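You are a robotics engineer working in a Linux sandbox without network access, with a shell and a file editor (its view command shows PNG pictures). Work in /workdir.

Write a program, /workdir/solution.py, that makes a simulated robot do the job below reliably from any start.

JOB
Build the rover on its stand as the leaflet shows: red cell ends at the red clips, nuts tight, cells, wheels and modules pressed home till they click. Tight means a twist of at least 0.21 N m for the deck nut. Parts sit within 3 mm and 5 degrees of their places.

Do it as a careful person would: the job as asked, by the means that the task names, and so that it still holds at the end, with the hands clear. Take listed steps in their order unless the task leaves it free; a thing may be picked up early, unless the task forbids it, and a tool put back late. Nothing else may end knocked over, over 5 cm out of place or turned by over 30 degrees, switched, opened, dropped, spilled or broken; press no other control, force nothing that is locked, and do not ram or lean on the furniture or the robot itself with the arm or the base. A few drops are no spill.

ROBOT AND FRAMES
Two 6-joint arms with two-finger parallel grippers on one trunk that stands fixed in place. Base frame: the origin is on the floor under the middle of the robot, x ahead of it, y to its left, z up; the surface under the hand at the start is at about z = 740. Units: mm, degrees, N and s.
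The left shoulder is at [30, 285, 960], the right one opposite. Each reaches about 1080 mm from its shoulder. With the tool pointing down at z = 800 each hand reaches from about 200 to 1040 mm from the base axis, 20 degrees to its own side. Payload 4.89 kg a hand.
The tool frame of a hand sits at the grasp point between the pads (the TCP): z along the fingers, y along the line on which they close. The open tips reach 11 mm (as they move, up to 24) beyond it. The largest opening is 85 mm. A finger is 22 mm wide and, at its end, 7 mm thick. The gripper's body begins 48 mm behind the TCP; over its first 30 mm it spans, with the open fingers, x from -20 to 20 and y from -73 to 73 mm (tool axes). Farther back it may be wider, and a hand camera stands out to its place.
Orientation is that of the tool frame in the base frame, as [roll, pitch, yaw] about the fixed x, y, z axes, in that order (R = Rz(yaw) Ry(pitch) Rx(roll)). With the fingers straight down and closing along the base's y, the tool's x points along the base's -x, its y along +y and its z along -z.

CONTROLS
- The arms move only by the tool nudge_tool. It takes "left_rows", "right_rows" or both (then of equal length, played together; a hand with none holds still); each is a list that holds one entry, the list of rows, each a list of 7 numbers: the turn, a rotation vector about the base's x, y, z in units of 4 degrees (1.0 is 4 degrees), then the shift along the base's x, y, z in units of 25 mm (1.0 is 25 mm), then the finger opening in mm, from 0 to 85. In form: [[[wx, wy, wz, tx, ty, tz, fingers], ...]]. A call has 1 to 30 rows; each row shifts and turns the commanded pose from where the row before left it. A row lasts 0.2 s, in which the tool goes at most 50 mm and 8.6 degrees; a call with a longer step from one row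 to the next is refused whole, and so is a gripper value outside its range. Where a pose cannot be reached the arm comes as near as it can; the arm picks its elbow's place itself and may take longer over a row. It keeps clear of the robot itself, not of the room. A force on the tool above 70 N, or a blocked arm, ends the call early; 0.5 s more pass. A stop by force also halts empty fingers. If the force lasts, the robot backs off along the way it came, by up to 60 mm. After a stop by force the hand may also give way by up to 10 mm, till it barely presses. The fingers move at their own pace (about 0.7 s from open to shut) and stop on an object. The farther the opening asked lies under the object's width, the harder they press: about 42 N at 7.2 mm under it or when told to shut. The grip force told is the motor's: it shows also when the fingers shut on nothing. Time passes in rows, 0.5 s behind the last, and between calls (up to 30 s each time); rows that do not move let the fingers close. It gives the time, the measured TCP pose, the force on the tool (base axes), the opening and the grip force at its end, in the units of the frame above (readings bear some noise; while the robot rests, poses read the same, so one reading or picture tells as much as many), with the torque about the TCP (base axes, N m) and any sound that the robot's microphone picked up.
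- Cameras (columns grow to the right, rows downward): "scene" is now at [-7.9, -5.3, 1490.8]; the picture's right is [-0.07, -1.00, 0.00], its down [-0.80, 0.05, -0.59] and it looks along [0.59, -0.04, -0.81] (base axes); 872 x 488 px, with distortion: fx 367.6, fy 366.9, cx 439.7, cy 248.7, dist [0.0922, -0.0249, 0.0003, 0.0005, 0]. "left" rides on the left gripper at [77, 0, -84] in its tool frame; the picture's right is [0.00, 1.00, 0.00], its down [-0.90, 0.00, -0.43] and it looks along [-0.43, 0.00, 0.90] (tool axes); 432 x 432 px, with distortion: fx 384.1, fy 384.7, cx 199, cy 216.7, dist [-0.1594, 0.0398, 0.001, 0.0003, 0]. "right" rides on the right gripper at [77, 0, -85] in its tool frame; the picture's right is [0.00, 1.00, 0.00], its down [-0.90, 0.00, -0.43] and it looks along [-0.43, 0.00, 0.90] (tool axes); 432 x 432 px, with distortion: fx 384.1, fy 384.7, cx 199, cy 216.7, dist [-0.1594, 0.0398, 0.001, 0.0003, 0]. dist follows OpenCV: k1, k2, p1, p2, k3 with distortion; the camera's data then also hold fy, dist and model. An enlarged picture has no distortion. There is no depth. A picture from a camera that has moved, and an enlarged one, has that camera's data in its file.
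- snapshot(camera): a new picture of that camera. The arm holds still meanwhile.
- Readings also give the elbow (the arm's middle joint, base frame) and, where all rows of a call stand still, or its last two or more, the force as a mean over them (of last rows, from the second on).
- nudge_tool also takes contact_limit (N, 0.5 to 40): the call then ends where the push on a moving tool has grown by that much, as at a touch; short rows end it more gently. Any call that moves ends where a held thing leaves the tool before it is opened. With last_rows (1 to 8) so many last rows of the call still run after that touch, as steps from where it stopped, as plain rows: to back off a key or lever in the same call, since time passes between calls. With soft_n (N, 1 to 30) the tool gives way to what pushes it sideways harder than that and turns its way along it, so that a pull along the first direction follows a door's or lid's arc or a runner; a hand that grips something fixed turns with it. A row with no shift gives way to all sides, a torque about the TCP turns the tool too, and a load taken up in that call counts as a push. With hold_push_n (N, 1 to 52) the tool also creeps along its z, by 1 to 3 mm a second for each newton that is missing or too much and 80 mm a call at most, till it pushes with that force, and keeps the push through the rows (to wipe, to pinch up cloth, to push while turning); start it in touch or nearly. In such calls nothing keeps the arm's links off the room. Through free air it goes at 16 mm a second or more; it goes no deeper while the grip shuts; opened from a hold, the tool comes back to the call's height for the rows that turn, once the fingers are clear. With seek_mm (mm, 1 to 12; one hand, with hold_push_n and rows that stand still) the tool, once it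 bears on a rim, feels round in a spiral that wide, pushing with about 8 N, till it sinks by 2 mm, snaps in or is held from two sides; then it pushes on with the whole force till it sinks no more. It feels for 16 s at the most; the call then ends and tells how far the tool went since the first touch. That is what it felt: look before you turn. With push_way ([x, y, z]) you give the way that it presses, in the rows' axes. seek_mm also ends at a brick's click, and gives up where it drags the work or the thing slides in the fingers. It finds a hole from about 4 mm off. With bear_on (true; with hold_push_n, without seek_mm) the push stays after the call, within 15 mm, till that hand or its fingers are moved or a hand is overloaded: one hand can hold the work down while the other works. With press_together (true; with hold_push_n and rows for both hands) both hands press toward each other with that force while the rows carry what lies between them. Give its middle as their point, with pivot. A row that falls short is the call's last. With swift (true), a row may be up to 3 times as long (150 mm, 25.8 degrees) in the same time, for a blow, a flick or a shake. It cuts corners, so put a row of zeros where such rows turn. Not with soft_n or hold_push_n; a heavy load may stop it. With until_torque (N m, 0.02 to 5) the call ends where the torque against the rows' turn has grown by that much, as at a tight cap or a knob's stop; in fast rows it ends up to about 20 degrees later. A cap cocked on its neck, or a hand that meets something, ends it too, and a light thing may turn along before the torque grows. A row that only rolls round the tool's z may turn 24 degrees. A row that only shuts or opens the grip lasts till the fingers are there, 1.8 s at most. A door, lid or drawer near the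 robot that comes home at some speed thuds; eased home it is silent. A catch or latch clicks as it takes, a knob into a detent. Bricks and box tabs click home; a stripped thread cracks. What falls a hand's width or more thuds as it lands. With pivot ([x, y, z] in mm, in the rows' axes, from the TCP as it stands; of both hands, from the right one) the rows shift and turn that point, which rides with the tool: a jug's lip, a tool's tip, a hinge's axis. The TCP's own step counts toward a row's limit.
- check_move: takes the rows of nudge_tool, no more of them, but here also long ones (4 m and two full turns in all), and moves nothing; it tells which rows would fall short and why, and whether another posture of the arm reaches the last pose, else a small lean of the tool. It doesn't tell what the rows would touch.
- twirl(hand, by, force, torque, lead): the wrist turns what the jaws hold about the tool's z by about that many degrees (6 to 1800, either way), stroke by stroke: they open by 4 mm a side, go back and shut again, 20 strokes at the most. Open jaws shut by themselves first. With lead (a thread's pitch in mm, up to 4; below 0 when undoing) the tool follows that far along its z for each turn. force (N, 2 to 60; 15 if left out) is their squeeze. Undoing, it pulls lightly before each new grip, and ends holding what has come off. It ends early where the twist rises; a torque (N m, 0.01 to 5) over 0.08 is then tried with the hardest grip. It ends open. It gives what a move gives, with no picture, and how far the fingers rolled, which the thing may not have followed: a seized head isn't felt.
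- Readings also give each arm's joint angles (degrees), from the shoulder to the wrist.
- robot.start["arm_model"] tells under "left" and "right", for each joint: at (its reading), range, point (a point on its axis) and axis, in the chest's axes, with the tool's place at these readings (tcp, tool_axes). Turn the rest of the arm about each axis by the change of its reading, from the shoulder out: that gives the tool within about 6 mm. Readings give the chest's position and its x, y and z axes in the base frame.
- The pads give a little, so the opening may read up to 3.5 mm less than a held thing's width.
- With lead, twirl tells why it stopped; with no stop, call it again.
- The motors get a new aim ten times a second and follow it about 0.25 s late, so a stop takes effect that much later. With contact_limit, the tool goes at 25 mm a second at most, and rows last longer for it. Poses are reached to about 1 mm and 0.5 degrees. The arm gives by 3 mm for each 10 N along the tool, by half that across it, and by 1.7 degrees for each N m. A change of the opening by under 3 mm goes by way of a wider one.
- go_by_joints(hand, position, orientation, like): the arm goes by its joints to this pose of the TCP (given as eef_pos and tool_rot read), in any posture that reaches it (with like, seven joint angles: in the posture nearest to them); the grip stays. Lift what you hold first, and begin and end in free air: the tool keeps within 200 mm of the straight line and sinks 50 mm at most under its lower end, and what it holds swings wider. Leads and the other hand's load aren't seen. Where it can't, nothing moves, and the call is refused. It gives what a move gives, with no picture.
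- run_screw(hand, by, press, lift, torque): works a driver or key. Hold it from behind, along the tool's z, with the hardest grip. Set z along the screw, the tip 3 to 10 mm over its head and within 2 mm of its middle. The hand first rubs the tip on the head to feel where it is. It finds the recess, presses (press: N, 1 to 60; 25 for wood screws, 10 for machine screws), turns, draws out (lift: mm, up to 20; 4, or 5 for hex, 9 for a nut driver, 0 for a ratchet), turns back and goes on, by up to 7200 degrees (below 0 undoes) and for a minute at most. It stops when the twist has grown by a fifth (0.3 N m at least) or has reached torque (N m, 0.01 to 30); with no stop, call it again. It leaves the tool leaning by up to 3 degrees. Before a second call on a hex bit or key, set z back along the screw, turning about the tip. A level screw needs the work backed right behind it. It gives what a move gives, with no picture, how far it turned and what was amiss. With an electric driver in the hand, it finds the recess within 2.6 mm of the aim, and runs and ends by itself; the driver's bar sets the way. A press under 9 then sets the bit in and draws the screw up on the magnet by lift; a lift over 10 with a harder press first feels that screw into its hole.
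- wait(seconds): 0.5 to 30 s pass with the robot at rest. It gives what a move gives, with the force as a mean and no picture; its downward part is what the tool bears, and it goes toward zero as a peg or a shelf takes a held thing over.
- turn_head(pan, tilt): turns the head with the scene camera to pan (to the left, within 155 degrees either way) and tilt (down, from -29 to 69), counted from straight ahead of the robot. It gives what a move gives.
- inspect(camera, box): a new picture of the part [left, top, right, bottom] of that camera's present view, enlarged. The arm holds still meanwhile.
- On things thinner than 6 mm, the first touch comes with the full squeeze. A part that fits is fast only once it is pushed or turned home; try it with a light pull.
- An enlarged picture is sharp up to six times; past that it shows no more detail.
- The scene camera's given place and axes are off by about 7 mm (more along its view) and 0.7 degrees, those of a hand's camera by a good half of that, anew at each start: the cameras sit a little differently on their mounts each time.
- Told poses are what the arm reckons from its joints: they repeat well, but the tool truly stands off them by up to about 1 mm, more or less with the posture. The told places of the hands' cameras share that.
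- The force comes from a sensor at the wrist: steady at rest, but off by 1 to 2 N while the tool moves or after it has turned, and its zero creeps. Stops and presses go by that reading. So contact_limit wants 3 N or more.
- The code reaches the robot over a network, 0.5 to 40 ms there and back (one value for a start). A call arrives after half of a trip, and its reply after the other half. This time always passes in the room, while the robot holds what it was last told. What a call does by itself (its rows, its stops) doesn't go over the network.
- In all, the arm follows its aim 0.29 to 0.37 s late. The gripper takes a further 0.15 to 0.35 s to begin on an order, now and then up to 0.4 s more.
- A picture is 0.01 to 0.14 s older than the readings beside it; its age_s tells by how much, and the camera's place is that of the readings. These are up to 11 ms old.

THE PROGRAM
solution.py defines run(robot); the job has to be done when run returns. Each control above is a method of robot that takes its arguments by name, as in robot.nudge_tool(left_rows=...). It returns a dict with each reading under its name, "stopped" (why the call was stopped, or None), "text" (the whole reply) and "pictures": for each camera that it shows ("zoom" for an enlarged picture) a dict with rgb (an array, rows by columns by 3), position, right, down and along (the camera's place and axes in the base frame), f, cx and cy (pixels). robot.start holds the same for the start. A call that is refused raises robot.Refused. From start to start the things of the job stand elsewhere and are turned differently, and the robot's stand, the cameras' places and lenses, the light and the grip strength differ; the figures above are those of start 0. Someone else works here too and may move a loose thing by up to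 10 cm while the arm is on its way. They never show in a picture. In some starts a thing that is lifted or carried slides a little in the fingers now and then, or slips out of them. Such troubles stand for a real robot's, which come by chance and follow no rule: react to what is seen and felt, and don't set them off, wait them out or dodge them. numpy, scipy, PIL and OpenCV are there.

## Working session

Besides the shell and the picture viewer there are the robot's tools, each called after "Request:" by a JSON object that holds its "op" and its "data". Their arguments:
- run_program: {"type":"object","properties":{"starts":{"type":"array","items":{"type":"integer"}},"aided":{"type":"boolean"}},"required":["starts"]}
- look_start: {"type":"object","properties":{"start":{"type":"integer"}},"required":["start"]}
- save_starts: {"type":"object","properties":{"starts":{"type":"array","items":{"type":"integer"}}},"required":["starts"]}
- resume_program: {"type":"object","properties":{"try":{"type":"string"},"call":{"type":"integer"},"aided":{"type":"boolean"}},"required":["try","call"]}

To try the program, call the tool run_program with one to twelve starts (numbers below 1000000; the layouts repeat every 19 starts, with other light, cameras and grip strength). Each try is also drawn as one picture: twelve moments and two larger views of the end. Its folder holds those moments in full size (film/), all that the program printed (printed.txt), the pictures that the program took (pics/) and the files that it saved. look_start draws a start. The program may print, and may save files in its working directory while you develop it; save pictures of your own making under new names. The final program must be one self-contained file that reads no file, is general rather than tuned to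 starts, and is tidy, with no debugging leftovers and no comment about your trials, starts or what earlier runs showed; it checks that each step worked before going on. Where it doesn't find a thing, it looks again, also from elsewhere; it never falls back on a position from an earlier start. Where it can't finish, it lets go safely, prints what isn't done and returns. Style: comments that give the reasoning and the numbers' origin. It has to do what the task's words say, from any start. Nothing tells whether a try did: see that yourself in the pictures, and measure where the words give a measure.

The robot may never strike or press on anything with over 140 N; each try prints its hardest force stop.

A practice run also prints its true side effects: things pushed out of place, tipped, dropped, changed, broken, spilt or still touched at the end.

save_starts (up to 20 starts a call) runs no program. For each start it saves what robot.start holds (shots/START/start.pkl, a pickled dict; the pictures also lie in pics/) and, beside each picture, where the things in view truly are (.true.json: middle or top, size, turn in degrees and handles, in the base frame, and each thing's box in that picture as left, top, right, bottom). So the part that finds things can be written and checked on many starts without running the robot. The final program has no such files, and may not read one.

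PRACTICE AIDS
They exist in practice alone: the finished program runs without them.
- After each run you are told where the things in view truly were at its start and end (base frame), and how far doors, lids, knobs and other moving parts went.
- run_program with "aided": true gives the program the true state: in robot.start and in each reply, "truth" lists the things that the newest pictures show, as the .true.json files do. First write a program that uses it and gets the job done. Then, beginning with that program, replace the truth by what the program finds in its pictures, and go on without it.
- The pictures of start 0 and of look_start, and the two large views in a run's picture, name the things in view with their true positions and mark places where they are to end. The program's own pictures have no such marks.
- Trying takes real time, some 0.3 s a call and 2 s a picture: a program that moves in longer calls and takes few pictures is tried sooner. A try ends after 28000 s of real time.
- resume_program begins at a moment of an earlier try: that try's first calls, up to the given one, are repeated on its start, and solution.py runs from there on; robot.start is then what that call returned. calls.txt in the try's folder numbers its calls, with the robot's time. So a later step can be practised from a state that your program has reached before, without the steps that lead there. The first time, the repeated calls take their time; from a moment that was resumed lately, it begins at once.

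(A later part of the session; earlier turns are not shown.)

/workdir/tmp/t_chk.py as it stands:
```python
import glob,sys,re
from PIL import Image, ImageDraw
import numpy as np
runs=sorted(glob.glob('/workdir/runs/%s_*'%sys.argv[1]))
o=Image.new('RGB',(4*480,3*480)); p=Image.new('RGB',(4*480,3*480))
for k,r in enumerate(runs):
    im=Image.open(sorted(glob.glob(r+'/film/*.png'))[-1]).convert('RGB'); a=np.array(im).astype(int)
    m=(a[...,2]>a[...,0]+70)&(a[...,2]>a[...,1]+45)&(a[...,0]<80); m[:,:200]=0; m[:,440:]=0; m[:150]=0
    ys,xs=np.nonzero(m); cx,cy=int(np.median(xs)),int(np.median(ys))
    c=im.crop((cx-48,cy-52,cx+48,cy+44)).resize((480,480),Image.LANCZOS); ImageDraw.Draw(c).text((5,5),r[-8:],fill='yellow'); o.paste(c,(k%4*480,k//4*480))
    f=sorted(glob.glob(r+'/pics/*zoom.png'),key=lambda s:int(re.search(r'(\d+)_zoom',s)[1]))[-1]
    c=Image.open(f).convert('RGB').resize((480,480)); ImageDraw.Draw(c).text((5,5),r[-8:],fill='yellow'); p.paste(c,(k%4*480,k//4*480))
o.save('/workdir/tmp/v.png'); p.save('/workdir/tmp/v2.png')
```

Request:
{"op": "run_program", "data": {"starts": [153,157,158,159,160,164,168,169,171,175]}}

```text
start 153: the program ran to its end; ended at 1193 s after 446 calls; force stops 0; side effects: none; picture: runs/028_start153/film.png
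truly, at the start (base frame, mm): gear motor middle [550.0, 113.0, 760.0], turned 89.0 degrees; gear motor middle [550.0, -212.0, 760.0], turned 91.0 degrees; gear motor middle [605.0, 113.0, 760.0], turned 89.0 degrees; gear motor middle [605.0, -212.0, 760.0], turned 91.0 degrees; deck spacer middle [470.0, -103.0, 750.0], turned -52.0 degrees; deck spacer middle [781.0, 221.0, 760.0], turned 11.0 degrees; top deck middle [785.0, -320.0, 765.0], turned 0.0 degrees; rover wheel middle [615.0, 184.0, 758.0], turned 1.0 degrees; rover wheel middle [570.0, -325.0, 758.0], turned -90.0 degrees; rover wheel middle [570.0, 315.0, 758.0], turned -90.0 degrees; rover wheel middle [570.0, -415.0, 758.0], turned -90.0 degrees; battery cell middle [789.0, 130.0, 759.0], turned -90.0 degrees; deck nut middle [660.0, -205.0, 757.0], turned -76.0 degrees; battery cell middle [734.0, 130.0, 759.0], turned -90.0 degrees; deck nut middle [718.0, -256.0, 757.0], turned 134.0 degrees; controller board middle [771.0, 41.0, 760.0], turned -157.0 degrees
truly, at the end (base frame, mm): gear motor middle [619.0, -7.0, 791.0], turned -91.0 degrees; gear motor middle [619.0, -92.0, 791.0], turned -89.0 degrees; gear motor middle [751.0, -8.0, 791.0], turned -90.0 degrees; gear motor middle [751.0, -92.0, 791.0], turned -90.0 degrees; deck spacer middle [620.0, -49.0, 791.0], turned -54.0 degrees; deck spacer middle [751.0, -50.0, 791.0], turned 15.0 degrees; top deck middle [686.0, -49.0, 808.0], turned -90.0 degrees; rover wheel middle [751.0, 15.0, 791.0], turned 0.0 degrees; rover wheel middle [751.0, -114.0, 791.0], turned 0.0 degrees; rover wheel middle [620.0, 15.0, 791.0], turned 179.0 degrees; rover wheel middle [620.0, -114.0, 791.0], turned 1.0 degrees; battery cell middle [663.0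, -50.0, 790.0], turned -90.0 degrees; deck nut middle [751.0, -50.0, 814.0], turned -104.0 degrees; battery cell middle [707.0, -50.0, 791.0], turned -90.0 degrees; deck nut middle [619.0, -50.0, 814.0], turned 113.0 degrees; controller board middle [686.0, -49.0, 817.0], turned -90.0 degrees
spacer fitted at 130 s
spacer fitted at 161 s
cell fitted at 193 s
cell fitted at 227 s
line sensor fitted at 282 s
motor fitted at 364 s
motor fitted at 408 s
motor fitted at 455 s
motor fitted at 499 s
deck fitted at 528 s
nut: the twist at the wrist rose to the torque asked for
nut fitted at 720 s
nut: the twist at the wrist rose to the torque asked for
nut fitted at 914 s
wheel fitted at 954 s
wheel fitted at 990 s
wheel fitted at 1031 s
wheel fitted at 1066 s
controller fitted at 1104 s
beacon fitted at 1144 s
sonar fitted at 1186 s
The rover is built.

start 157: the program ran to its end; ended at 1268 s after 482 calls; force stops 0; side effects: none; picture: runs/028_start157/film.png
truly, at the start (base frame, mm): gear motor middle [350.0, 63.0, 760.0], turned 90.0 degrees; gear motor middle [350.0, -262.0, 760.0], turned 90.0 degrees; gear motor middle [405.0, 63.0, 760.0], turned 90.0 degrees; gear motor middle [405.0, -262.0, 760.0], turned 90.0 degrees; deck spacer middle [254.0, -146.0, 750.0], turned -159.0 degrees; deck spacer middle [389.0, -191.0, 760.0], turned -119.0 degrees; top deck middle [585.0, -370.0, 765.0], turned 0.0 degrees; rover wheel middle [370.0, 175.0, 758.0], turned -90.0 degrees; rover wheel middle [345.0, -353.0, 758.0], turned -101.0 degrees; rover wheel middle [370.0, 265.0, 758.0], turned -90.0 degrees; rover wheel middle [370.0, -465.0, 758.0], turned -90.0 degrees; battery cell middle [607.0, 135.0, 759.0], turned -134.0 degrees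; deck nut middle [479.0, -218.0, 757.0], turned -113.0 degrees; battery cell middle [520.0, -11.0, 759.0], turned -44.0 degrees; deck nut middle [428.0, -324.0, 757.0], turned -94.0 degrees; controller board middle [478.0, 111.0, 760.0], turned -113.0 degrees
truly, at the end (base frame, mm): gear motor middle [420.0, -57.0, 791.0], turned -91.0 degrees; gear motor middle [419.0, -142.0, 791.0], turned -90.0 degrees; gear motor middle [552.0, -58.0, 791.0], turned -91.0 degrees; gear motor middle [551.0, -143.0, 791.0], turned -90.0 degrees; top deck middle [486.0, -99.0, 808.0], turned -90.0 degrees; rover wheel middle [552.0, -36.0, 791.0], turned 180.0 degrees; rover wheel middle [551.0, -165.0, 791.0], turned 0.0 degrees; rover wheel middle [420.0, -34.0, 791.0], turned 179.0 degrees; rover wheel middle [419.0, -164.0, 791.0], turned 0.0 degrees; battery cell middle [463.0, -100.0, 791.0], turned -90.0 degrees; deck nut middle [551.0, -100.0, 814.0], turned -144.0 degrees; battery cell middle [507.0, -100.0, 791.0], turned -90.0 degrees; deck nut middle [419.0, -99.0, 814.0], turned -128.0 degrees; controller board middle [486.0, -99.0, 817.0], turned -91.0 degrees; sonar sensor middle [391.0, -99.0, 824.0], turned -91.0 degrees; line sensor middle [380.0, -99.0, 787.0], turned -90.0 degrees
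spacer: the spacer is not where it was
spacer fitted at 147 s
spacer fitted at 182 s
cell fitted at 212 s
cell fitted at 246 s
line sensor fitted at 283 s
motor fitted at 328 s
motor fitted at 449 s
motor fitted at 497 s
motor fitted at 542 s
deck fitted at 573 s
nut: the twist at the wrist rose to the torque asked for
nut fitted at 769 s
nut: the twist at the wrist rose to the torque asked for
nut fitted at 996 s
wheel fitted at 1040 s
wheel fitted at 1075 s
wheel fitted at 1113 s
wheel fitted at 1155 s
controller fitted at 1189 s
beacon fitted at 1224 s
sonar fitted at 1260 s
The rover is built.

start 158: the program ran to its end; ended at 1391 s after 557 calls; force stops 0; side effects: none; picture: runs/028_start158/film.png
truly, at the start (base frame, mm): gear motor middle [450.0, 263.0, 760.0], turned 90.0 degrees; gear motor middle [450.0, -63.0, 760.0], turned 90.0 degrees; gear motor middle [505.0, 263.0, 760.0], turned 90.0 degrees; gear motor middle [505.0, -63.0, 760.0], turned 90.0 degrees; deck spacer middle [443.0, 53.0, 760.0], turned 111.0 degrees; deck spacer middle [398.0, 361.0, 760.0], turned 46.0 degrees; top deck middle [685.0, -170.0, 765.0], turned 0.0 degrees; rover wheel middle [458.0, 347.0, 758.0], turned 88.0 degrees; rover wheel middle [470.0, -175.0, 758.0], turned -90.0 degrees; rover wheel middle [470.0, 465.0, 758.0], turned -90.0 degrees; rover wheel middle [470.0, -265.0, 758.0], turned -90.0 degrees; battery cell middle [689.0, 280.0, 759.0], turned -90.0 degrees; deck nut middle [585.0, -50.0, 757.0], turned -90.0 degrees; battery cell middle [614.0, 193.0, 759.0], turned 159.0 degrees; deck nut middle [568.0, -157.0, 757.0], turned 129.0 degrees; controller board middle [665.0, 380.0, 760.0], turned -90.0 degrees
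truly, at the end (base frame, mm): gear motor middle [520.0, 143.0, 791.0], turned -90.0 degrees; gear motor middle [519.0, 59.0, 791.0], turned -90.0 degrees; gear motor middle [651.0, 142.0, 791.0], turned -90.0 degrees; gear motor middle [650.0, 57.0, 791.0], turned -91.0 degrees; deck spacer middle [651.0, 99.0, 791.0], turned 115.0 degrees; deck spacer middle [519.0, 101.0, 791.0], turned 46.0 degrees; top deck middle [586.0, 100.0, 808.0], turned -90.0 degrees; rover wheel middle [651.0, 164.0, 791.0], turned -1.0 degrees; rover wheel middle [650.0, 35.0, 791.0], turned -1.0 degrees; rover wheel middle [520.0, 166.0, 791.0], turned 179.0 degrees; rover wheel middle [519.0, 36.0, 791.0], turned 0.0 degrees; battery cell middle [563.0, 101.0, 791.0], turned -90.0 degrees; deck nut middle [651.0, 100.0, 814.0], turned -123.0 degrees; battery cell middle [607.0, 100.0, 790.0], turned -91.0 degrees; deck nut middle [519.0, 101.0, 814.0], turned 107.0 degrees; controller board middle [586.0, 100.0, 817.0], turned -90.0 degrees
spacer fitted at 112 s
spacer fitted at 150 s
cell fitted at 190 s
cell fitted at 238 s
line sensor fitted at 269 s
motor fitted at 312 s
motor fitted at 367 s
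motor fitted at 413 s
motor: the motor is not where it was
motor fitted at 477 s
deck fitted at 510 s
nut: the twist at the wrist rose to the torque asked for
nut fitted at 711 s
nut: the twist at the wrist rose to the torque asked for
nut fitted at 901 s
wheel fitted at 940 s
wheel fitted at 977 s
wheel fitted at 1022 s
wheel: the right arm was stopped: stopped in row 23 (right hand): the held thing left the tool; the commanded pose is now the measured one
wheel: the wheel is not where it was
wheel: the wheel is not where it was
wheel: the wheel is not where it was
wheel: the wheel is not where it was
wheel: the wheel is not where it was
wheel fitted at 1257 s
controller fitted at 1290 s
beacon fitted at 1327 s
sonar: the left arm was stopped: stopped in row 1 (left hand): the held thing left the tool; the commanded pose is now the measured one
sonar fitted at 1382 s
The rover is built.

start 159: the program ran to its end; ended at 1258 s after 483 calls; force stops 0; side effects: none; picture: runs/028_start159/film.png
truly, at the start (base frame, mm): gear motor middle [500.0, 213.0, 760.0], turned 89.0 degrees; gear motor middle [500.0, -113.0, 760.0], turned 91.0 degrees; gear motor middle [555.0, 213.0, 760.0], turned 89.0 degrees; gear motor middle [555.0, -113.0, 760.0], turned 91.0 degrees; deck spacer middle [459.0, 156.0, 760.0], turned -25.0 degrees; deck spacer middle [518.0, 143.0, 760.0], turned 116.0 degrees; top deck middle [735.0, -220.0, 765.0], turned 0.0 degrees; rover wheel middle [520.0, 325.0, 758.0], turned -90.0 degrees; rover wheel middle [418.0, -199.0, 754.0], turned 12.0 degrees; rover wheel middle [520.0, 415.0, 758.0], turned -90.0 degrees; rover wheel middle [520.0, -315.0, 758.0], turned -90.0 degrees; battery cell middle [766.0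, 185.0, 759.0], turned 77.0 degrees; deck nut middle [629.0, -69.0, 757.0], turned 84.0 degrees; battery cell middle [694.0, 295.0, 759.0], turned -173.0 degrees; deck nut middle [604.0, -182.0, 757.0], turned -118.0 degrees; controller board middle [700.0, 134.0, 760.0], turned 145.0 degrees
truly, at the end (base frame, mm): gear motor middle [570.0, 93.0, 791.0], turned -90.0 degrees; gear motor middle [570.0, 8.0, 791.0], turned -89.0 degrees; gear motor middle [702.0, 93.0, 791.0], turned -89.0 degrees; gear motor middle [702.0, 8.0, 791.0], turned -90.0 degrees; deck spacer middle [569.0, 50.0, 791.0], turned -24.0 degrees; deck spacer middle [701.0, 51.0, 791.0], turned 112.0 degrees; top deck middle [636.0, 50.0, 808.0], turned -90.0 degrees; rover wheel middle [701.0, 115.0, 791.0], turned -179.0 degrees; rover wheel middle [702.0, -14.0, 791.0], turned 180.0 degrees; rover wheel middle [570.0, 115.0, 791.0], turned 180.0 degrees; rover wheel middle [570.0, -14.0, 791.0], turned 1.0 degrees; battery cell middle [658.0, 50.0, 791.0], turned -90.0 degrees; deck nut middle [702.0, 50.0, 814.0], turned 52.0 degrees; battery cell middle [614.0, 50.0, 790.0], turned -90.0 degrees; deck nut middle [570.0, 50.0, 814.0], turned -139.0 degrees; controller board middle [636.0, 50.0, 817.0], turned -90.0 degrees
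spacer fitted at 123 s
spacer fitted at 156 s
cell fitted at 206 s
cell fitted at 260 s
line sensor fitted at 299 s
motor fitted at 385 s
motor fitted at 457 s
motor fitted at 504 s
motor fitted at 572 s
deck fitted at 605 s
nut: the twist at the wrist rose to the torque asked for
nut fitted at 794 s
nut: the twist at the wrist rose to the torque asked for
nut fitted at 988 s
wheel fitted at 1034 s
wheel fitted at 1076 s
wheel fitted at 1115 s
wheel fitted at 1149 s
controller fitted at 1193 s
beacon fitted at 1225 s
sonar fitted at 1252 s
The rover is built.

start 160: the program ran to its end; ended at 1293 s after 488 calls; force stops 0; side effects: none; picture: runs/028_start160/film.png
truly, at the start (base frame, mm): gear motor middle [450.0, 263.0, 760.0], turned 90.0 degrees; gear motor middle [450.0, -63.0, 760.0], turned 90.0 degrees; gear motor middle [505.0, 263.0, 760.0], turned 90.0 degrees; gear motor middle [505.0, -63.0, 760.0], turned 90.0 degrees; deck spacer middle [616.0, 288.0, 760.0], turned -109.0 degrees; deck spacer middle [373.0, 250.0, 750.0], turned -178.0 degrees; top deck middle [685.0, -170.0, 765.0], turned 0.0 degrees; rover wheel middle [470.0, 375.0, 758.0], turned -90.0 degrees; rover wheel middle [382.0, -141.0, 757.0], turned 104.0 degrees; rover wheel middle [470.0, 465.0, 758.0], turned -90.0 degrees; rover wheel middle [470.0, -265.0, 758.0], turned -90.0 degrees; battery cell middle [697.0, 180.0, 759.0], turned 155.0 degrees; deck nut middle [581.0, -38.0, 757.0], turned 12.0 degrees; battery cell middle [665.0, 310.0, 759.0], turned 92.0 degrees; deck nut middle [619.0, -115.0, 757.0], turned -20.0 degrees; controller board middle [488.0, 186.0, 760.0], turned 118.0 degrees
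truly, at the end (base frame, mm): gear motor middle [518.0, 141.0, 791.0], turned -90.0 degrees; gear motor middle [518.0, 56.0, 791.0], turned -90.0 degrees; gear motor middle [650.0, 141.0, 791.0], turned -90.0 degrees; gear motor middle [650.0, 57.0, 791.0], turned -90.0 degrees; deck spacer middle [650.0, 99.0, 791.0], turned -115.0 degrees; top deck middle [585.0, 99.0, 808.0], turned -90.0 degrees; rover wheel middle [650.0, 163.0, 791.0], turned -180.0 degrees; rover wheel middle [650.0, 34.0, 791.0], turned -179.0 degrees; rover wheel middle [518.0, 163.0, 791.0], turned 180.0 degrees; rover wheel middle [519.0, 34.0, 791.0], turned 0.0 degrees; battery cell middle [606.0, 99.0, 791.0], turned -90.0 degrees; deck nut middle [650.0, 99.0, 814.0], turned -5.0 degrees; battery cell middle [562.0, 99.0, 791.0], turned -90.0 degrees; deck nut middle [518.0, 99.0, 814.0], turned -43.0 degrees; controller board middle [585.0, 99.0, 817.0], turned -90.0 degrees; sonar sensor middle [490.0, 99.0, 824.0], turned -90.0 degrees
spacer fitted at 133 s
spacer fitted at 168 s
cell fitted at 203 s
cell fitted at 243 s
line sensor fitted at 278 s
motor fitted at 348 s
motor fitted at 431 s
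motor fitted at 503 s
motor fitted at 562 s
deck fitted at 616 s
nut: the twist at the wrist rose to the torque asked for
nut fitted at 812 s
nut: the twist at the wrist rose to the torque asked for
nut fitted at 1005 s
wheel fitted at 1056 s
wheel fitted at 1102 s
wheel fitted at 1140 s
wheel fitted at 1178 s
controller fitted at 1217 s
beacon fitted at 1252 s
sonar fitted at 1287 s
The rover is built.

start 164: the program ran to its end; ended at 43 s after 23 calls; force stops 0; side effects: none; picture: runs/028_start164/film.png
truly, at the start (base frame, mm): gear motor middle [450.0, 112.0, 760.0], turned 89.0 degrees; gear motor middle [450.0, -213.0, 760.0], turned 91.0 degrees; gear motor middle [505.0, 112.0, 760.0], turned 89.0 degrees; gear motor middle [505.0, -213.0, 760.0], turned 91.0 degrees; deck spacer middle [357.0, 50.0, 750.0], turned 131.0 degrees; deck spacer middle [680.0, 102.0, 760.0], turned -64.0 degrees; top deck middle [685.0, -320.0, 765.0], turned 0.0 degrees; rover wheel middle [501.0, 196.0, 758.0], turned 154.0 degrees; rover wheel middle [451.0, -290.0, 758.0], turned -1.0 degrees; rover wheel middle [470.0, 315.0, 758.0], turned -90.0 degrees; rover wheel middle [470.0, -415.0, 758.0], turned -90.0 degrees; battery cell middle [694.0, 34.0, 759.0], turned -24.0 degrees; deck nut middle [618.0, -148.0, 757.0], turned -81.0 degrees; battery cell middle [634.0, 130.0, 759.0], turned -90.0 degrees; deck nut middle [602.0, -265.0, 757.0], turned 86.0 degrees; controller board middle [709.0, 162.0, 760.0], turned 81.0 degrees
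truly, at the end (base frame, mm): gear motor middle [450.0, 112.0, 760.0], turned 89.0 degrees; gear motor middle [450.0, -213.0, 760.0], turned 91.0 degrees; gear motor middle [505.0, 112.0, 760.0], turned 89.0 degrees; gear motor middle [505.0, -213.0, 760.0], turned 91.0 degrees; deck spacer middle [357.0, 50.0, 750.0], turned 131.0 degrees; deck spacer middle [680.0, 102.0, 760.0], turned -64.0 degrees; top deck middle [685.0, -320.0, 765.0], turned 0.0 degrees; rover wheel middle [501.0, 196.0, 758.0], turned 154.0 degrees; rover wheel middle [451.0, -290.0, 758.0], turned -1.0 degrees; rover wheel middle [470.0, 315.0, 758.0], turned -90.0 degrees; rover wheel middle [470.0, -415.0, 758.0], turned -90.0 degrees; battery cell middle [694.0, 34.0, 759.0], turned -24.0 degrees; deck nut middle [618.0, -148.0, 757.0], turned -81.0 degrees; battery cell middle [634.0, 130.0, 759.0], turned -90.0 degrees; deck nut middle [602.0, -265.0, 757.0], turned 86.0 degrees; controller board middle [709.0, 162.0, 760.0], turned 81.0 degrees
Giving up: the chassis is not to be seen.  Not done: spacer, spacer, cell, cell, line sensor, motor, motor, motor, motor, deck, nut, nut, wheel, wheel, wheel, wheel, controller, beacon, sonar

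start 168: the program ran to its end; ended at 1223 s after 451 calls; force stops 0; side effects: none; picture: runs/028_start168/film.png
truly, at the start (base frame, mm): gear motor middle [500.0, 163.0, 760.0], turned 89.0 degrees; gear motor middle [500.0, -162.0, 760.0], turned 91.0 degrees; gear motor middle [555.0, 163.0, 760.0], turned 89.0 degrees; gear motor middle [555.0, -162.0, 760.0], turned 91.0 degrees; deck spacer middle [497.0, -110.0, 760.0], turned 117.0 degrees; deck spacer middle [570.0, 95.0, 760.0], turned -11.0 degrees; top deck middle [735.0, -270.0, 765.0], turned 0.0 degrees; rover wheel middle [418.0, 236.0, 754.0], turned -60.0 degrees; rover wheel middle [475.0, -239.0, 758.0], turned 78.0 degrees; rover wheel middle [520.0, 365.0, 758.0], turned -90.0 degrees; rover wheel middle [520.0, -365.0, 758.0], turned -90.0 degrees; battery cell middle [740.0, 217.0, 759.0], turned -27.0 degrees; deck nut middle [655.0, -97.0, 757.0], turned 160.0 degrees; battery cell middle [684.0, 180.0, 759.0], turned -90.0 degrees; deck nut middle [621.0, -148.0, 757.0], turned 58.0 degrees; controller board middle [736.0, 89.0, 760.0], turned 3.0 degrees
truly, at the end (base frame, mm): gear motor middle [570.0, 43.0, 791.0], turned -91.0 degrees; gear motor middle [569.0, -42.0, 791.0], turned -90.0 degrees; gear motor middle [702.0, 42.0, 791.0], turned -90.0 degrees; gear motor middle [701.0, -43.0, 791.0], turned -91.0 degrees; deck spacer middle [702.0, -1.0, 791.0], turned -15.0 degrees; top deck middle [636.0, 0.0, 808.0], turned -90.0 degrees; rover wheel middle [702.0, 64.0, 791.0], turned 180.0 degrees; rover wheel middle [701.0, -65.0, 791.0], turned 179.0 degrees; rover wheel middle [570.0, 65.0, 791.0], turned 179.0 degrees; rover wheel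 middle [569.0, -64.0, 791.0], turned 0.0 degrees; battery cell middle [613.0, 0.0, 791.0], turned -90.0 degrees; deck nut middle [569.0, 1.0, 814.0], turned 169.0 degrees; battery cell middle [657.0, 0.0, 791.0], turned -90.0 degrees; deck nut middle [701.0, 0.0, 814.0], turned 29.0 degrees; controller board middle [636.0, 0.0, 817.0], turned -90.0 degrees; sonar sensor middle [541.0, 1.0, 824.0], turned -90.0 degrees
spacer fitted at 110 s
spacer fitted at 158 s
cell fitted at 198 s
cell fitted at 227 s
line sensor fitted at 259 s
motor fitted at 340 s
motor fitted at 384 s
motor fitted at 463 s
motor fitted at 507 s
deck fitted at 539 s
nut: the twist at the wrist rose to the torque asked for
nut fitted at 734 s
nut: the twist at the wrist rose to the torque asked for
nut fitted at 935 s
wheel fitted at 968 s
wheel fitted at 1002 s
wheel fitted at 1050 s
wheel fitted at 1099 s
controller fitted at 1139 s
beacon fitted at 1176 s
sonar fitted at 1216 s
The rover is built.

start 169: the program ran to its end; ended at 1727 s after 706 calls; force stops 0; side effects: none; picture: runs/028_start169/film.png
truly, at the start (base frame, mm): gear motor middle [400.0, 213.0, 760.0], turned 90.0 degrees; gear motor middle [400.0, -112.0, 760.0], turned 90.0 degrees; gear motor middle [455.0, 213.0, 760.0], turned 90.0 degrees; gear motor middle [455.0, -112.0, 760.0], turned 90.0 degrees; deck spacer middle [679.0, -46.0, 760.0], turned 154.0 degrees; deck spacer middle [316.0, 428.0, 747.0], turned -93.0 degrees; top deck middle [635.0, -220.0, 765.0], turned 0.0 degrees; rover wheel middle [420.0, 325.0, 758.0], turned -90.0 degrees; rover wheel middle [420.0, -225.0, 758.0], turned -90.0 degrees; rover wheel middle [420.0, 415.0, 758.0], turned -90.0 degrees;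 rover wheel middle [420.0, -315.0, 758.0], turned -90.0 degrees; battery cell middle [616.0, 140.0, 759.0], turned 30.0 degrees; deck nut middle [566.0, -35.0, 757.0], turned -49.0 degrees; battery cell middle [604.0, 263.0, 759.0], turned 127.0 degrees; deck nut middle [491.0, -172.0, 757.0], turned -26.0 degrees; controller board middle [497.0, 294.0, 760.0], turned 102.0 degrees
truly, at the end (base frame, mm): gear motor middle [470.0, 93.0, 791.0], turned -91.0 degrees; gear motor middle [470.0, 8.0, 791.0], turned -89.0 degrees; gear motor middle [602.0, 93.0, 791.0], turned -90.0 degrees; gear motor middle [602.0, 8.0, 791.0], turned -90.0 degrees; deck spacer middle [602.0, 51.0, 791.0], turned 161.0 degrees; top deck middle [536.0, 51.0, 808.0], turned -90.0 degrees; rover wheel middle [601.0, 115.0, 791.0], turned -179.0 degrees; rover wheel middle [602.0, -14.0, 791.0], turned 0.0 degrees; rover wheel middle [470.0, 115.0, 791.0], turned 180.0 degrees; rover wheel middle [470.0, -15.0, 791.0], turned 1.0 degrees; battery cell middle [558.0, 50.0, 791.0], turned -90.0 degrees; deck nut middle [602.0, 50.0, 814.0], turned -9.0 degrees; battery cell middle [514.0, 50.0, 791.0], turned -90.0 degrees; deck nut middle [470.0, 50.0, 814.0], turned -49.0 degrees; controller board middle [536.0, 51.0, 817.0], turned -90.0 degrees; sonar sensor middle [442.0, 51.0, 824.0], turned -90.0 degrees
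spacer fitted at 125 s
spacer: the spacer is not where it was
spacer: the spacer is not where it was
spacer: the spacer is not where it was
spacer: the spacer is not where it was
spacer: the spacer is not where it was
spacer fitted at 596 s
cell fitted at 632 s
cell fitted at 664 s
line sensor fitted at 705 s
motor fitted at 755 s
motor fitted at 799 s
motor fitted at 878 s
motor fitted at 923 s
deck fitted at 958 s
nut: the twist at the wrist rose to the torque asked for
nut fitted at 1157 s
nut: the twist at the wrist rose to the torque asked for
nut fitted at 1355 s
wheel fitted at 1396 s
wheel fitted at 1440 s
wheel fitted at 1482 s
wheel fitted at 1518 s
controller fitted at 1558 s
beacon fitted at 1597 s
sonar: the sonar is not in the fingers
sonar fitted at 1720 s
The rover is built.

start 171: the program ran to its end; ended at 1235 s after 455 calls; force stops 0; side effects: none; picture: runs/028_start171/film.png
truly, at the start (base frame, mm): gear motor middle [450.0, 163.0, 760.0], turned 89.0 degrees; gear motor middle [450.0, -162.0, 760.0], turned 91.0 degrees; gear motor middle [505.0, 163.0, 760.0], turned 89.0 degrees; gear motor middle [505.0, -162.0, 760.0], turned 91.0 degrees; deck spacer middle [553.0, -158.0, 760.0], turned 129.0 degrees; deck spacer middle [630.0, 114.0, 760.0], turned 135.0 degrees; top deck middle [698.0, -166.0, 762.0], turned -174.0 degrees; rover wheel middle [434.0, 243.0, 758.0], turned -90.0 degrees; rover wheel middle [470.0, -275.0, 758.0], turned -90.0 degrees; rover wheel middle [470.0, 365.0, 758.0], turned -90.0 degrees; rover wheel middle [470.0, -365.0, 758.0], turned -90.0 degrees; battery cell middle [718.0, 120.0, 759.0], turned -101.0 degrees; deck nut middle [606.0, -126.0, 757.0], turned 123.0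 degrees; battery cell middle [634.0, 180.0, 759.0], turned -90.0 degrees; deck nut middle [537.0, -247.0, 757.0], turned -2.0 degrees; controller board middle [665.0, 280.0, 760.0], turned -90.0 degrees
truly, at the end (base frame, mm): gear motor middle [519.0, 43.0, 791.0], turned -90.0 degrees; gear motor middle [519.0, -41.0, 791.0], turned -90.0 degrees; gear motor middle [651.0, 43.0, 791.0], turned -89.0 degrees; gear motor middle [651.0, -42.0, 791.0], turned -91.0 degrees; deck spacer middle [651.0, 0.0, 791.0], turned 134.0 degrees; top deck middle [586.0, 0.0, 808.0], turned -90.0 degrees; rover wheel middle [651.0, 65.0, 791.0], turned -179.0 degrees; rover wheel middle [651.0, -64.0, 791.0], turned 0.0 degrees; rover wheel middle [520.0, 66.0, 791.0], turned 179.0 degrees; rover wheel middle [519.0, -64.0, 791.0], turned 1.0 degrees; battery cell middle [607.0, 1.0, 791.0], turned -90.0 degrees; deck nut middle [651.0, 0.0, 814.0], turned 93.0 degrees; battery cell middle [563.0, 1.0, 790.0], turned -90.0 degrees; deck nut middle [519.0, 1.0, 814.0], turned -17.0 degrees; controller board middle [586.0, 0.0, 817.0], turned -90.0 degrees; sonar sensor middle [491.0, 1.0, 824.0], turned -90.0 degrees
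spacer fitted at 111 s
spacer fitted at 148 s
cell fitted at 186 s
cell fitted at 221 s
line sensor fitted at 260 s
motor fitted at 309 s
motor fitted at 356 s
motor fitted at 439 s
motor fitted at 507 s
deck fitted at 542 s
nut: the twist at the wrist rose to the torque asked for
nut fitted at 744 s
nut: the twist at the wrist rose to the torque asked for
nut fitted at 942 s
wheel fitted at 978 s
wheel fitted at 1018 s
wheel fitted at 1066 s
wheel fitted at 1110 s
controller fitted at 1148 s
beacon fitted at 1184 s
sonar fitted at 1228 s
The rover is built.

start 175: the program ran to its end; ended at 1210 s after 459 calls; force stops 0; side effects: none; picture: runs/028_start175/film.png
truly, at the start (base frame, mm): gear motor middle [450.0, 113.0, 760.0], turned 90.0 degrees; gear motor middle [450.0, -212.0, 760.0], turned 90.0 degrees; gear motor middle [505.0, 113.0, 760.0], turned 90.0 degrees; gear motor middle [505.0, -212.0, 760.0], turned 90.0 degrees; deck spacer middle [423.0, -59.0, 760.0], turned 140.0 degrees; deck spacer middle [574.0, 109.0, 760.0], turned -90.0 degrees; top deck middle [685.0, -320.0, 765.0], turned 0.0 degrees; rover wheel middle [420.0, 192.0, 758.0], turned -67.0 degrees; rover wheel middle [470.0, -325.0, 758.0], turned -90.0 degrees; rover wheel middle [470.0, 315.0, 758.0], turned -90.0 degrees; rover wheel middle [470.0, -415.0, 758.0], turned -90.0 degrees; battery cell middle [660.0, 40.0, 759.0], turned 102.0 degrees; deck nut middle [555.0, -197.0, 757.0], turned -171.0 degrees; battery cell middle [609.0, 130.0, 759.0], turned 100.0 degrees; deck nut middle [596.0, -289.0, 757.0], turned 31.0 degrees; controller board middle [549.0, 190.0, 760.0], turned 123.0 degrees
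truly, at the end (base frame, mm): gear motor middle [520.0, -9.0, 791.0], turned -91.0 degrees; gear motor middle [520.0, -93.0, 791.0], turned -89.0 degrees; gear motor middle [652.0, -9.0, 791.0], turned -90.0 degrees; gear motor middle [652.0, -93.0, 791.0], turned -90.0 degrees; deck spacer middle [652.0, -51.0, 791.0], turned -90.0 degrees; top deck middle [585.0, -51.0, 808.0], turned -90.0 degrees; rover wheel middle [652.0, 14.0, 791.0], turned -180.0 degrees; rover wheel middle [652.0, -116.0, 791.0], turned 0.0 degrees; rover wheel middle [520.0, 14.0, 791.0], turned 179.0 degrees; rover wheel middle [520.0, -116.0, 791.0], turned 1.0 degrees; battery cell middle [608.0, -51.0, 790.0], turned -90.0 degrees; deck nut middle [652.0, -51.0, 814.0], turned 157.0 degrees; battery cell middle [564.0, -51.0, 791.0], turned -90.0 degrees; deck nut middle [520.0, -51.0, 814.0], turned 44.0 degrees; controller board middle [585.0, -51.0, 817.0], turned -90.0 degrees; sonar sensor middle [491.0, -50.0, 824.0], turned -90.0 degrees
spacer fitted at 107 s
spacer fitted at 136 s
cell fitted at 170 s
cell fitted at 206 s
line sensor fitted at 249 s
motor fitted at 307 s
motor fitted at 394 s
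motor fitted at 443 s
motor fitted at 498 s
deck fitted at 544 s
nut: the twist at the wrist rose to the torque asked for
nut fitted at 739 s
nut: the twist at the wrist rose to the torque asked for
nut fitted at 931 s
wheel fitted at 970 s
wheel fitted at 1005 s
wheel fitted at 1047 s
wheel fitted at 1087 s
controller fitted at 1132 s
beacon fitted at 1167 s
sonar fitted at 1203 s
The rover is built.
```

```bash
cd /workdir && cmp solution.py tmp/final_028.py && echo same && python3 tmp/t_chk.py 028; ls runs/028_start164/pics | head -40; cat runs/028_start164/printed.txt | head -30
```

```text
same
000_left.json
000_left.png
000_right.json
000_right.png
000_scene.json
000_scene.png
003_scene.json
003_scene.png
004_zoom.json
004_zoom.png
005_zoom.json
005_zoom.png
008_scene.json
008_scene.png
009_zoom.json
009_zoom.png
010_zoom.json
010_zoom.png
013_scene.json
013_scene.png
014_zoom.json
014_zoom.png
015_zoom.json
015_zoom.png
018_scene.json
018_scene.png
019_zoom.json
019_zoom.png
020_zoom.json
020_zoom.png
023_scene.json
023_scene.png
024_zoom.json
024_zoom.png
025_zoom.json
025_zoom.png
Giving up: the chassis is not to be seen.  Not done: spacer, spacer, cell, cell, line sensor, motor, motor, motor, motor, deck, nut, nut, wheel, wheel, wheel, wheel, controller, beacon, sonar
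```

```bash
cd /workdir && grep -n "def find_rover" -A75 solution.py; grep -n "def find_chassis" -A70 solution.py; grep -n "def blobs" -A50 solution.py
```

```text
1513:    def find_rover(self):
1514-        """Find the chassis and the leaflet from the head, turning it if need be; give the view."""
1515-        for head in (None, (0, 55), (25, 55), (-25, 55), (0, 40)):
1516-            if head:
1517-                self.robot.turn_head(pan=head[0], tilt=head[1])
1518-            self.wide = View(self.robot.snapshot(camera='scene')['pictures']['scene'])
1519-            spots = self.wide.on_level(blobs(self.wide, PLATE, None), PLATE_HEIGHT)
1520-            for spot in spots[np.linalg.norm(spots[:, :2] - (600, 0), axis=1) < 400][:2]:
1521-                view = self.zoom(spot, (-150, 400), (-250, 250), (TABLE_Z, 120))
1522-                rover, score = find_chassis(view)
1523-                if score > LIKELY:
1524-                    self.scene_gains = mat_gains(view, rover)
1525-                    view.balance(self.scene_gains)
1526-                    self.bench = Bench(rover, find_leaflet(view, rover))
1527-                    return view
1528-        raise Trouble('the chassis is not to be seen')
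1529-
1530-    def touch(self, arm, point, reach, push=0):
1531-        """Feel with shut fingers for a top within reach of that point's height, and push it; give how much higher it is."""
1532-        above = frame(point + EZ * (fingertip(0) + reach), upright(arm.pose))
1533-        self.travel(arm, above, opening=0)
1534-        felt = arm.feel(shifted(above, -2 * reach * EZ), step=2)
1535-        if felt and push:
1536-            arm.press(-EZ, push)
1537-        rise = arm.pose[2, 3] - fingertip(0) - point[2]
1538-        arm.line(backed(arm.pose, HOVER))
1539-        if not felt:
1540-            raise Trouble('nothing was felt where something should be')
1541-        return rise
1542-
1543-    def calibrate_hand(self, arm, first):
1544-        """Find how a hand's camera sits, from views of the chassis; the first hand also places the rover.
1545-
1546-        Turning the hand between views tells the camera's place from the rover's; shifting it tells their turns apart.
1547-        """
1548-        self.use(arm)
1549-        rover, views, match = self.bench.rover, [], 0
1550-        spread = (0.3, 0.3, 2, 20, 20, 3) if first else (0.1, 0.1, 0.1, 0.7, 0.7, 0.7)
1551-        for distance, y, yaw, tilt in ((300, 0, 0, -20), (240, 70, 0, 10), (240, -70, 0, 10), (240, 0, -75 * arm.sign, 0),
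1552-                                       (240, 0, 75 * arm.sign, 0), (240, 0, 150 * arm.sign, -10)):
1553-            pose = arm.facing(rover[:3, 3] + y * EY, distance, pointing(yaw, tilt))
1554-            if not self.find_way(arm, pose, 85):
1555-                continue
1556-            self.travel(arm, pose, opening=85)
1557-            views.append(arm.look())
1558-            if len(views) == 1:
1559-                arm.gains = mat_gains(views[0], rover)
1560-                views[0].balance(arm.gains)
1561-            if match < SURE:                            # no good fit so far: start afresh from this view
1562-                for view in views:
1563-                    view.pose = view.told
1564-                seen, score = find_chassis(views[-1])
1565-                rover = seen if score > FAINT else self.bench.rover
1566-            rover, arm.mount, match = calibrate(views, rover, self.bench.rover, spread, (12, 9, 6, 4, 2.5, 1.5))
1567-        if first and match > 0.3:
1568-            self.bench.rover = rover
1569-            self.travel(arm, frame(rover[:3, 3] + 100 * EZ, pointing()))
1570-            self.bench.rover = shifted(rover, EZ * self.touch(arm, rover[:3, 3], 20))   # the plate's middle is bare
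1571-            spread = (0.3, 0.3, 2, 20, 20, 0.05)
1572-        rover, arm.mount, match = calibrate(views, rover, self.bench.rover, spread, (3, 2, 1.5, 1, 0.7))
1573-        if match < 0.3:
1574-            raise Trouble(f'the {arm.side} camera does not make out the chassis')
1575-        if first:
1576-            self.bench.rover = rover
1577-        return views
1578-
1579-    def prepare(self):
1580-        """Find the rover, calibrate the three cameras on it and find all parts."""
1581-        self.raise_hands()
1582-        views = [self.find_rover(), *self.overview()]
1583-        seen = self.bench.rover
1584-        for arm in self.arms:                           # clear of the other arm's work, and of the walls
1585-            arm.aside = frame((350, seen[1, 3] + arm.sign * 500, 1050), pointing())
1586-            arm.parked = arm.body(arm.solve(arm.aside))
1587-        self.arms.sort(key=lambda arm: -arm.sign * seen[1, 3])
1588-        close = [view for k, arm in enumerate(list(self.arms)) for view in self.calibrate_hand(arm, k == 0)]
746:def find_chassis(view):
747-    """The chassis' pose in a picture that shows all of it, and the match.  Its nose faces the robot."""
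748-    found = [(np.eye(4), 0)]
749-    for pixel in blobs(view, PLATE, None)[:3]:
750-        spot = view.on_level(pixel, PLATE_HEIGHT) - 5 * EZ
751-        for slack in (60, 25):                          # its looks change with its place, so search again from the find
752-            for guess in [pose for pose in guesses(view, PLATE, spot, slack, None) if pose[0, 0] > 0][:1]:
753-                found.append(settle([view], PLATE, guess, None, (0.01, 0.01, 10, 20, 20, 0.01), (12, 8, 6, 4, 3, 2, 1.5)))
754-                spot = apply(found[-1][0], (*PLATE.middle[:2], -5))
755-        if found[-1][1] > 0.25:
756-            break
757-    return max(found, key=lambda f: f[1])
758-
759-
760-def mat_gains(view, rover):
761-    """The white balance that gives the mat its known colour."""
762-    points = np.array([(x, y, MAT_Z) for x in range(-180, 150, 10) for y in range(-400, 400, 10) if abs(y) > 85])
763-    pixels = view.project(apply(rover, points))
764-    colours = sample(view.raw, pixels[view.inside(pixels)][None])[0] + 1.0
765-    gains = MAT_COLOUR / np.median(colours / colours.mean(1, keepdims=True), 0)
766-    return gains / gains.mean()
767-
768-
769-def find_leaflet(view, rover):
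770-    """The leaflet's pose in the rover's frame, by the dark lines between its drawings."""
771-    dark = ramp(cv2.morphologyEx(view.hsv[..., 2], cv2.MORPH_BLACKHAT, np.ones((5, 5))), 0.02, 0.12)
772-    dark *= ramp(cv2.blur(view.likeness(WHITE), (9, 9)), 0.5, 0.8)          # lines on blank paper only
773-    grid = np.array([(0, y, z) for y in LEAFLET_COLUMNS for z in np.arange(5, 180, 12)]
774-                    + [(0, y, z) for z in LEAFLET_ROWS[:3] for y in np.arange(-200, 200, 12)], float)
775-
776-    def pose(x, y, yaw):
777-        return frame((x, y, TABLE_Z), turn(EZ * yaw) @ turn(EY * LEAFLET_LEAN))
778-
779-    best = (0, 210, 0, 0)
780-    for step, counts in ((5, (14, 45, 8)), (1.5, (4, 4, 4))):
781-        lines = cv2.GaussianBlur(dark, (0, 0), 0.5 * step * view.fineness())
782-        xs, ys, yaws = (middle + np.arange(-n, n + 1) * size
783-                        for middle, n, size in zip(best[1:], counts, (step, step, 0.35 * step)))
784-        places, tops = np.array([(x, y, 0) for x in xs for y in ys]), []
785-        for yaw in yaws:
786-            pixels = view.project(apply(rover, apply(pose(0, 0, yaw), grid) + places[:, None]))
787-            scores = (sample(lines, pixels) * view.inside(pixels)).mean(1)
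788-            tops.append((scores.max(), *places[scores.argmax(), :2], yaw))
789-        best = max(tops)
790-    return pose(*best[1:])
791-
792-
793-def gap(obstacles, kind, pose):
794-    """The least distance, up to 50 mm, between a part at that pose and the obstacles."""
795-    near = obstacles.near(apply(pose, kind.middle), kind.radius + 50)
796-    return float(near.distances(apply(pose, kind.skin)).min(initial=50))
797-
798-
799-def grazing(sight):
800-    """Whether a line of sight goes down at less than 35 degrees."""
801-    return angle_between(sight, -EZ) > 55
802-
803-
804-class Part:
805-    def __init__(self, kind, pose, score=0.0):
806-        self.kind, self.pose, self.score = kind, pose, score
807-        self.examined = False                           # whether a hand has had a close look at it
808-        self.way_out = None                             # the shift that frees it, if it hangs on a stud or a shaft
809-
810-    def solid(self):
811-        return self.kind.solid.at(self.pose)
812-
813-    def middle(self):
814-        return apply(self.pose, self.kind.middle)
815-
816-    def tipped(self):
702:def blobs(view, kind, others):
703-    """The pixels round which there is most of the kind's key paint, not counting known things."""
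704-    shrink = 0.4 / view.fineness()
705-    like = view.likeness(kind.key) * view.telling(kind.key)
706-    if kind.key == WHITE:
707-        like = like + view.oddness() * (1 - view.over_mat)
708-    like = cv2.resize(like, None, None, shrink, shrink, cv2.INTER_AREA)
709-    pixels = (np.stack(np.meshgrid(*map(np.arange, like.shape[::-1])), -1) + 0.5) / shrink - 0.5
710-    some = like > 0.1
711-    if some.any() and others:                           # a part may have dropped on the plate or the deck
712-        behind = drawn(view, others + view.hands, pixels[some][None])[0][0]
713-        like[some] *= np.isin(behind, (NOTHING, BLUE, ORANGE)) & (behind != kind.key)
714-    size = 0.4 * min(0.5 * kind.radius, 22)
715-    peaks = cv2.GaussianBlur(like, (0, 0), size) - 0.8 * cv2.GaussianBlur(like, (0, 0), 3 * size)
716-    top = (peaks == cv2.dilate(peaks, np.ones((2 * int(size) + 3,) * 2))) & (peaks > 0.025)
717-    return pixels[top][np.argsort(-peaks[top])]
718-
719-
720-# ---------------------------------------------------------------------------- what lies where
721-
722-FAINT, LIKELY, SURE = 0.1, 0.2, 0.4     # scores of a fit from which a part is taken to be there
723-
724-
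725-def calibrate(views, pose, guess, spread, reaches, slack=1):
726-    """Fit the chassis and the camera's seat on its mount together; give both and the worst match.
727-
728-    The chassis is held to the guess within spread.  A hand's camera sits within about 0.5 degrees
729-    and 5 mm (more along its view) of where it is told to; slack multiplies that.
730-    """
731-    mount = inverse(views[0].told) @ views[0].pose
732-    stiffness = np.diag(1 / np.r_[spread, slack * np.array([0.5, 0.5, 0.5, 5, 5, 10])])
733-    for reach in reaches:
734-        rows = [(stiffness, stiffness @ np.r_[twist_between(pose, guess), twist_between(mount, np.eye(4))])]
735-        for view in views:
736-            outline = Outline(view, CHASSIS.at(pose), reach)
737-            by_chassis, shifts = outline.equations(pose, reach)
738-            rows.append((np.hstack([by_chassis, -outline.equations(view.pose, reach)[0]]), shifts))
739-        step = np.linalg.lstsq(*(np.concatenate(r) for r in zip(*rows)), rcond=None)[0]
740-        pose, mount = twisted(pose, step[:6]), twisted(mount, step[6:])
741-        for view in views:
742-            view.pose = view.told @ mount
743-    return pose, mount, min(float(Outline(v, CHASSIS.at(pose), 1).agreement().mean()) for v in views)
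744-
745-
746-def find_chassis(view):
747-    """The chassis' pose in a picture that shows all of it, and the match.  Its nose faces the robot."""
748-    found = [(np.eye(4), 0)]
749-    for pixel in blobs(view, PLATE, None)[:3]:
750-        spot = view.on_level(pixel, PLATE_HEIGHT) - 5 * EZ
751-        for slack in (60, 25):                          # its looks change with its place, so search again from the find
752-            for guess in [pose for pose in guesses(view, PLATE, spot, slack, None) if pose[0, 0] > 0][:1]:
```

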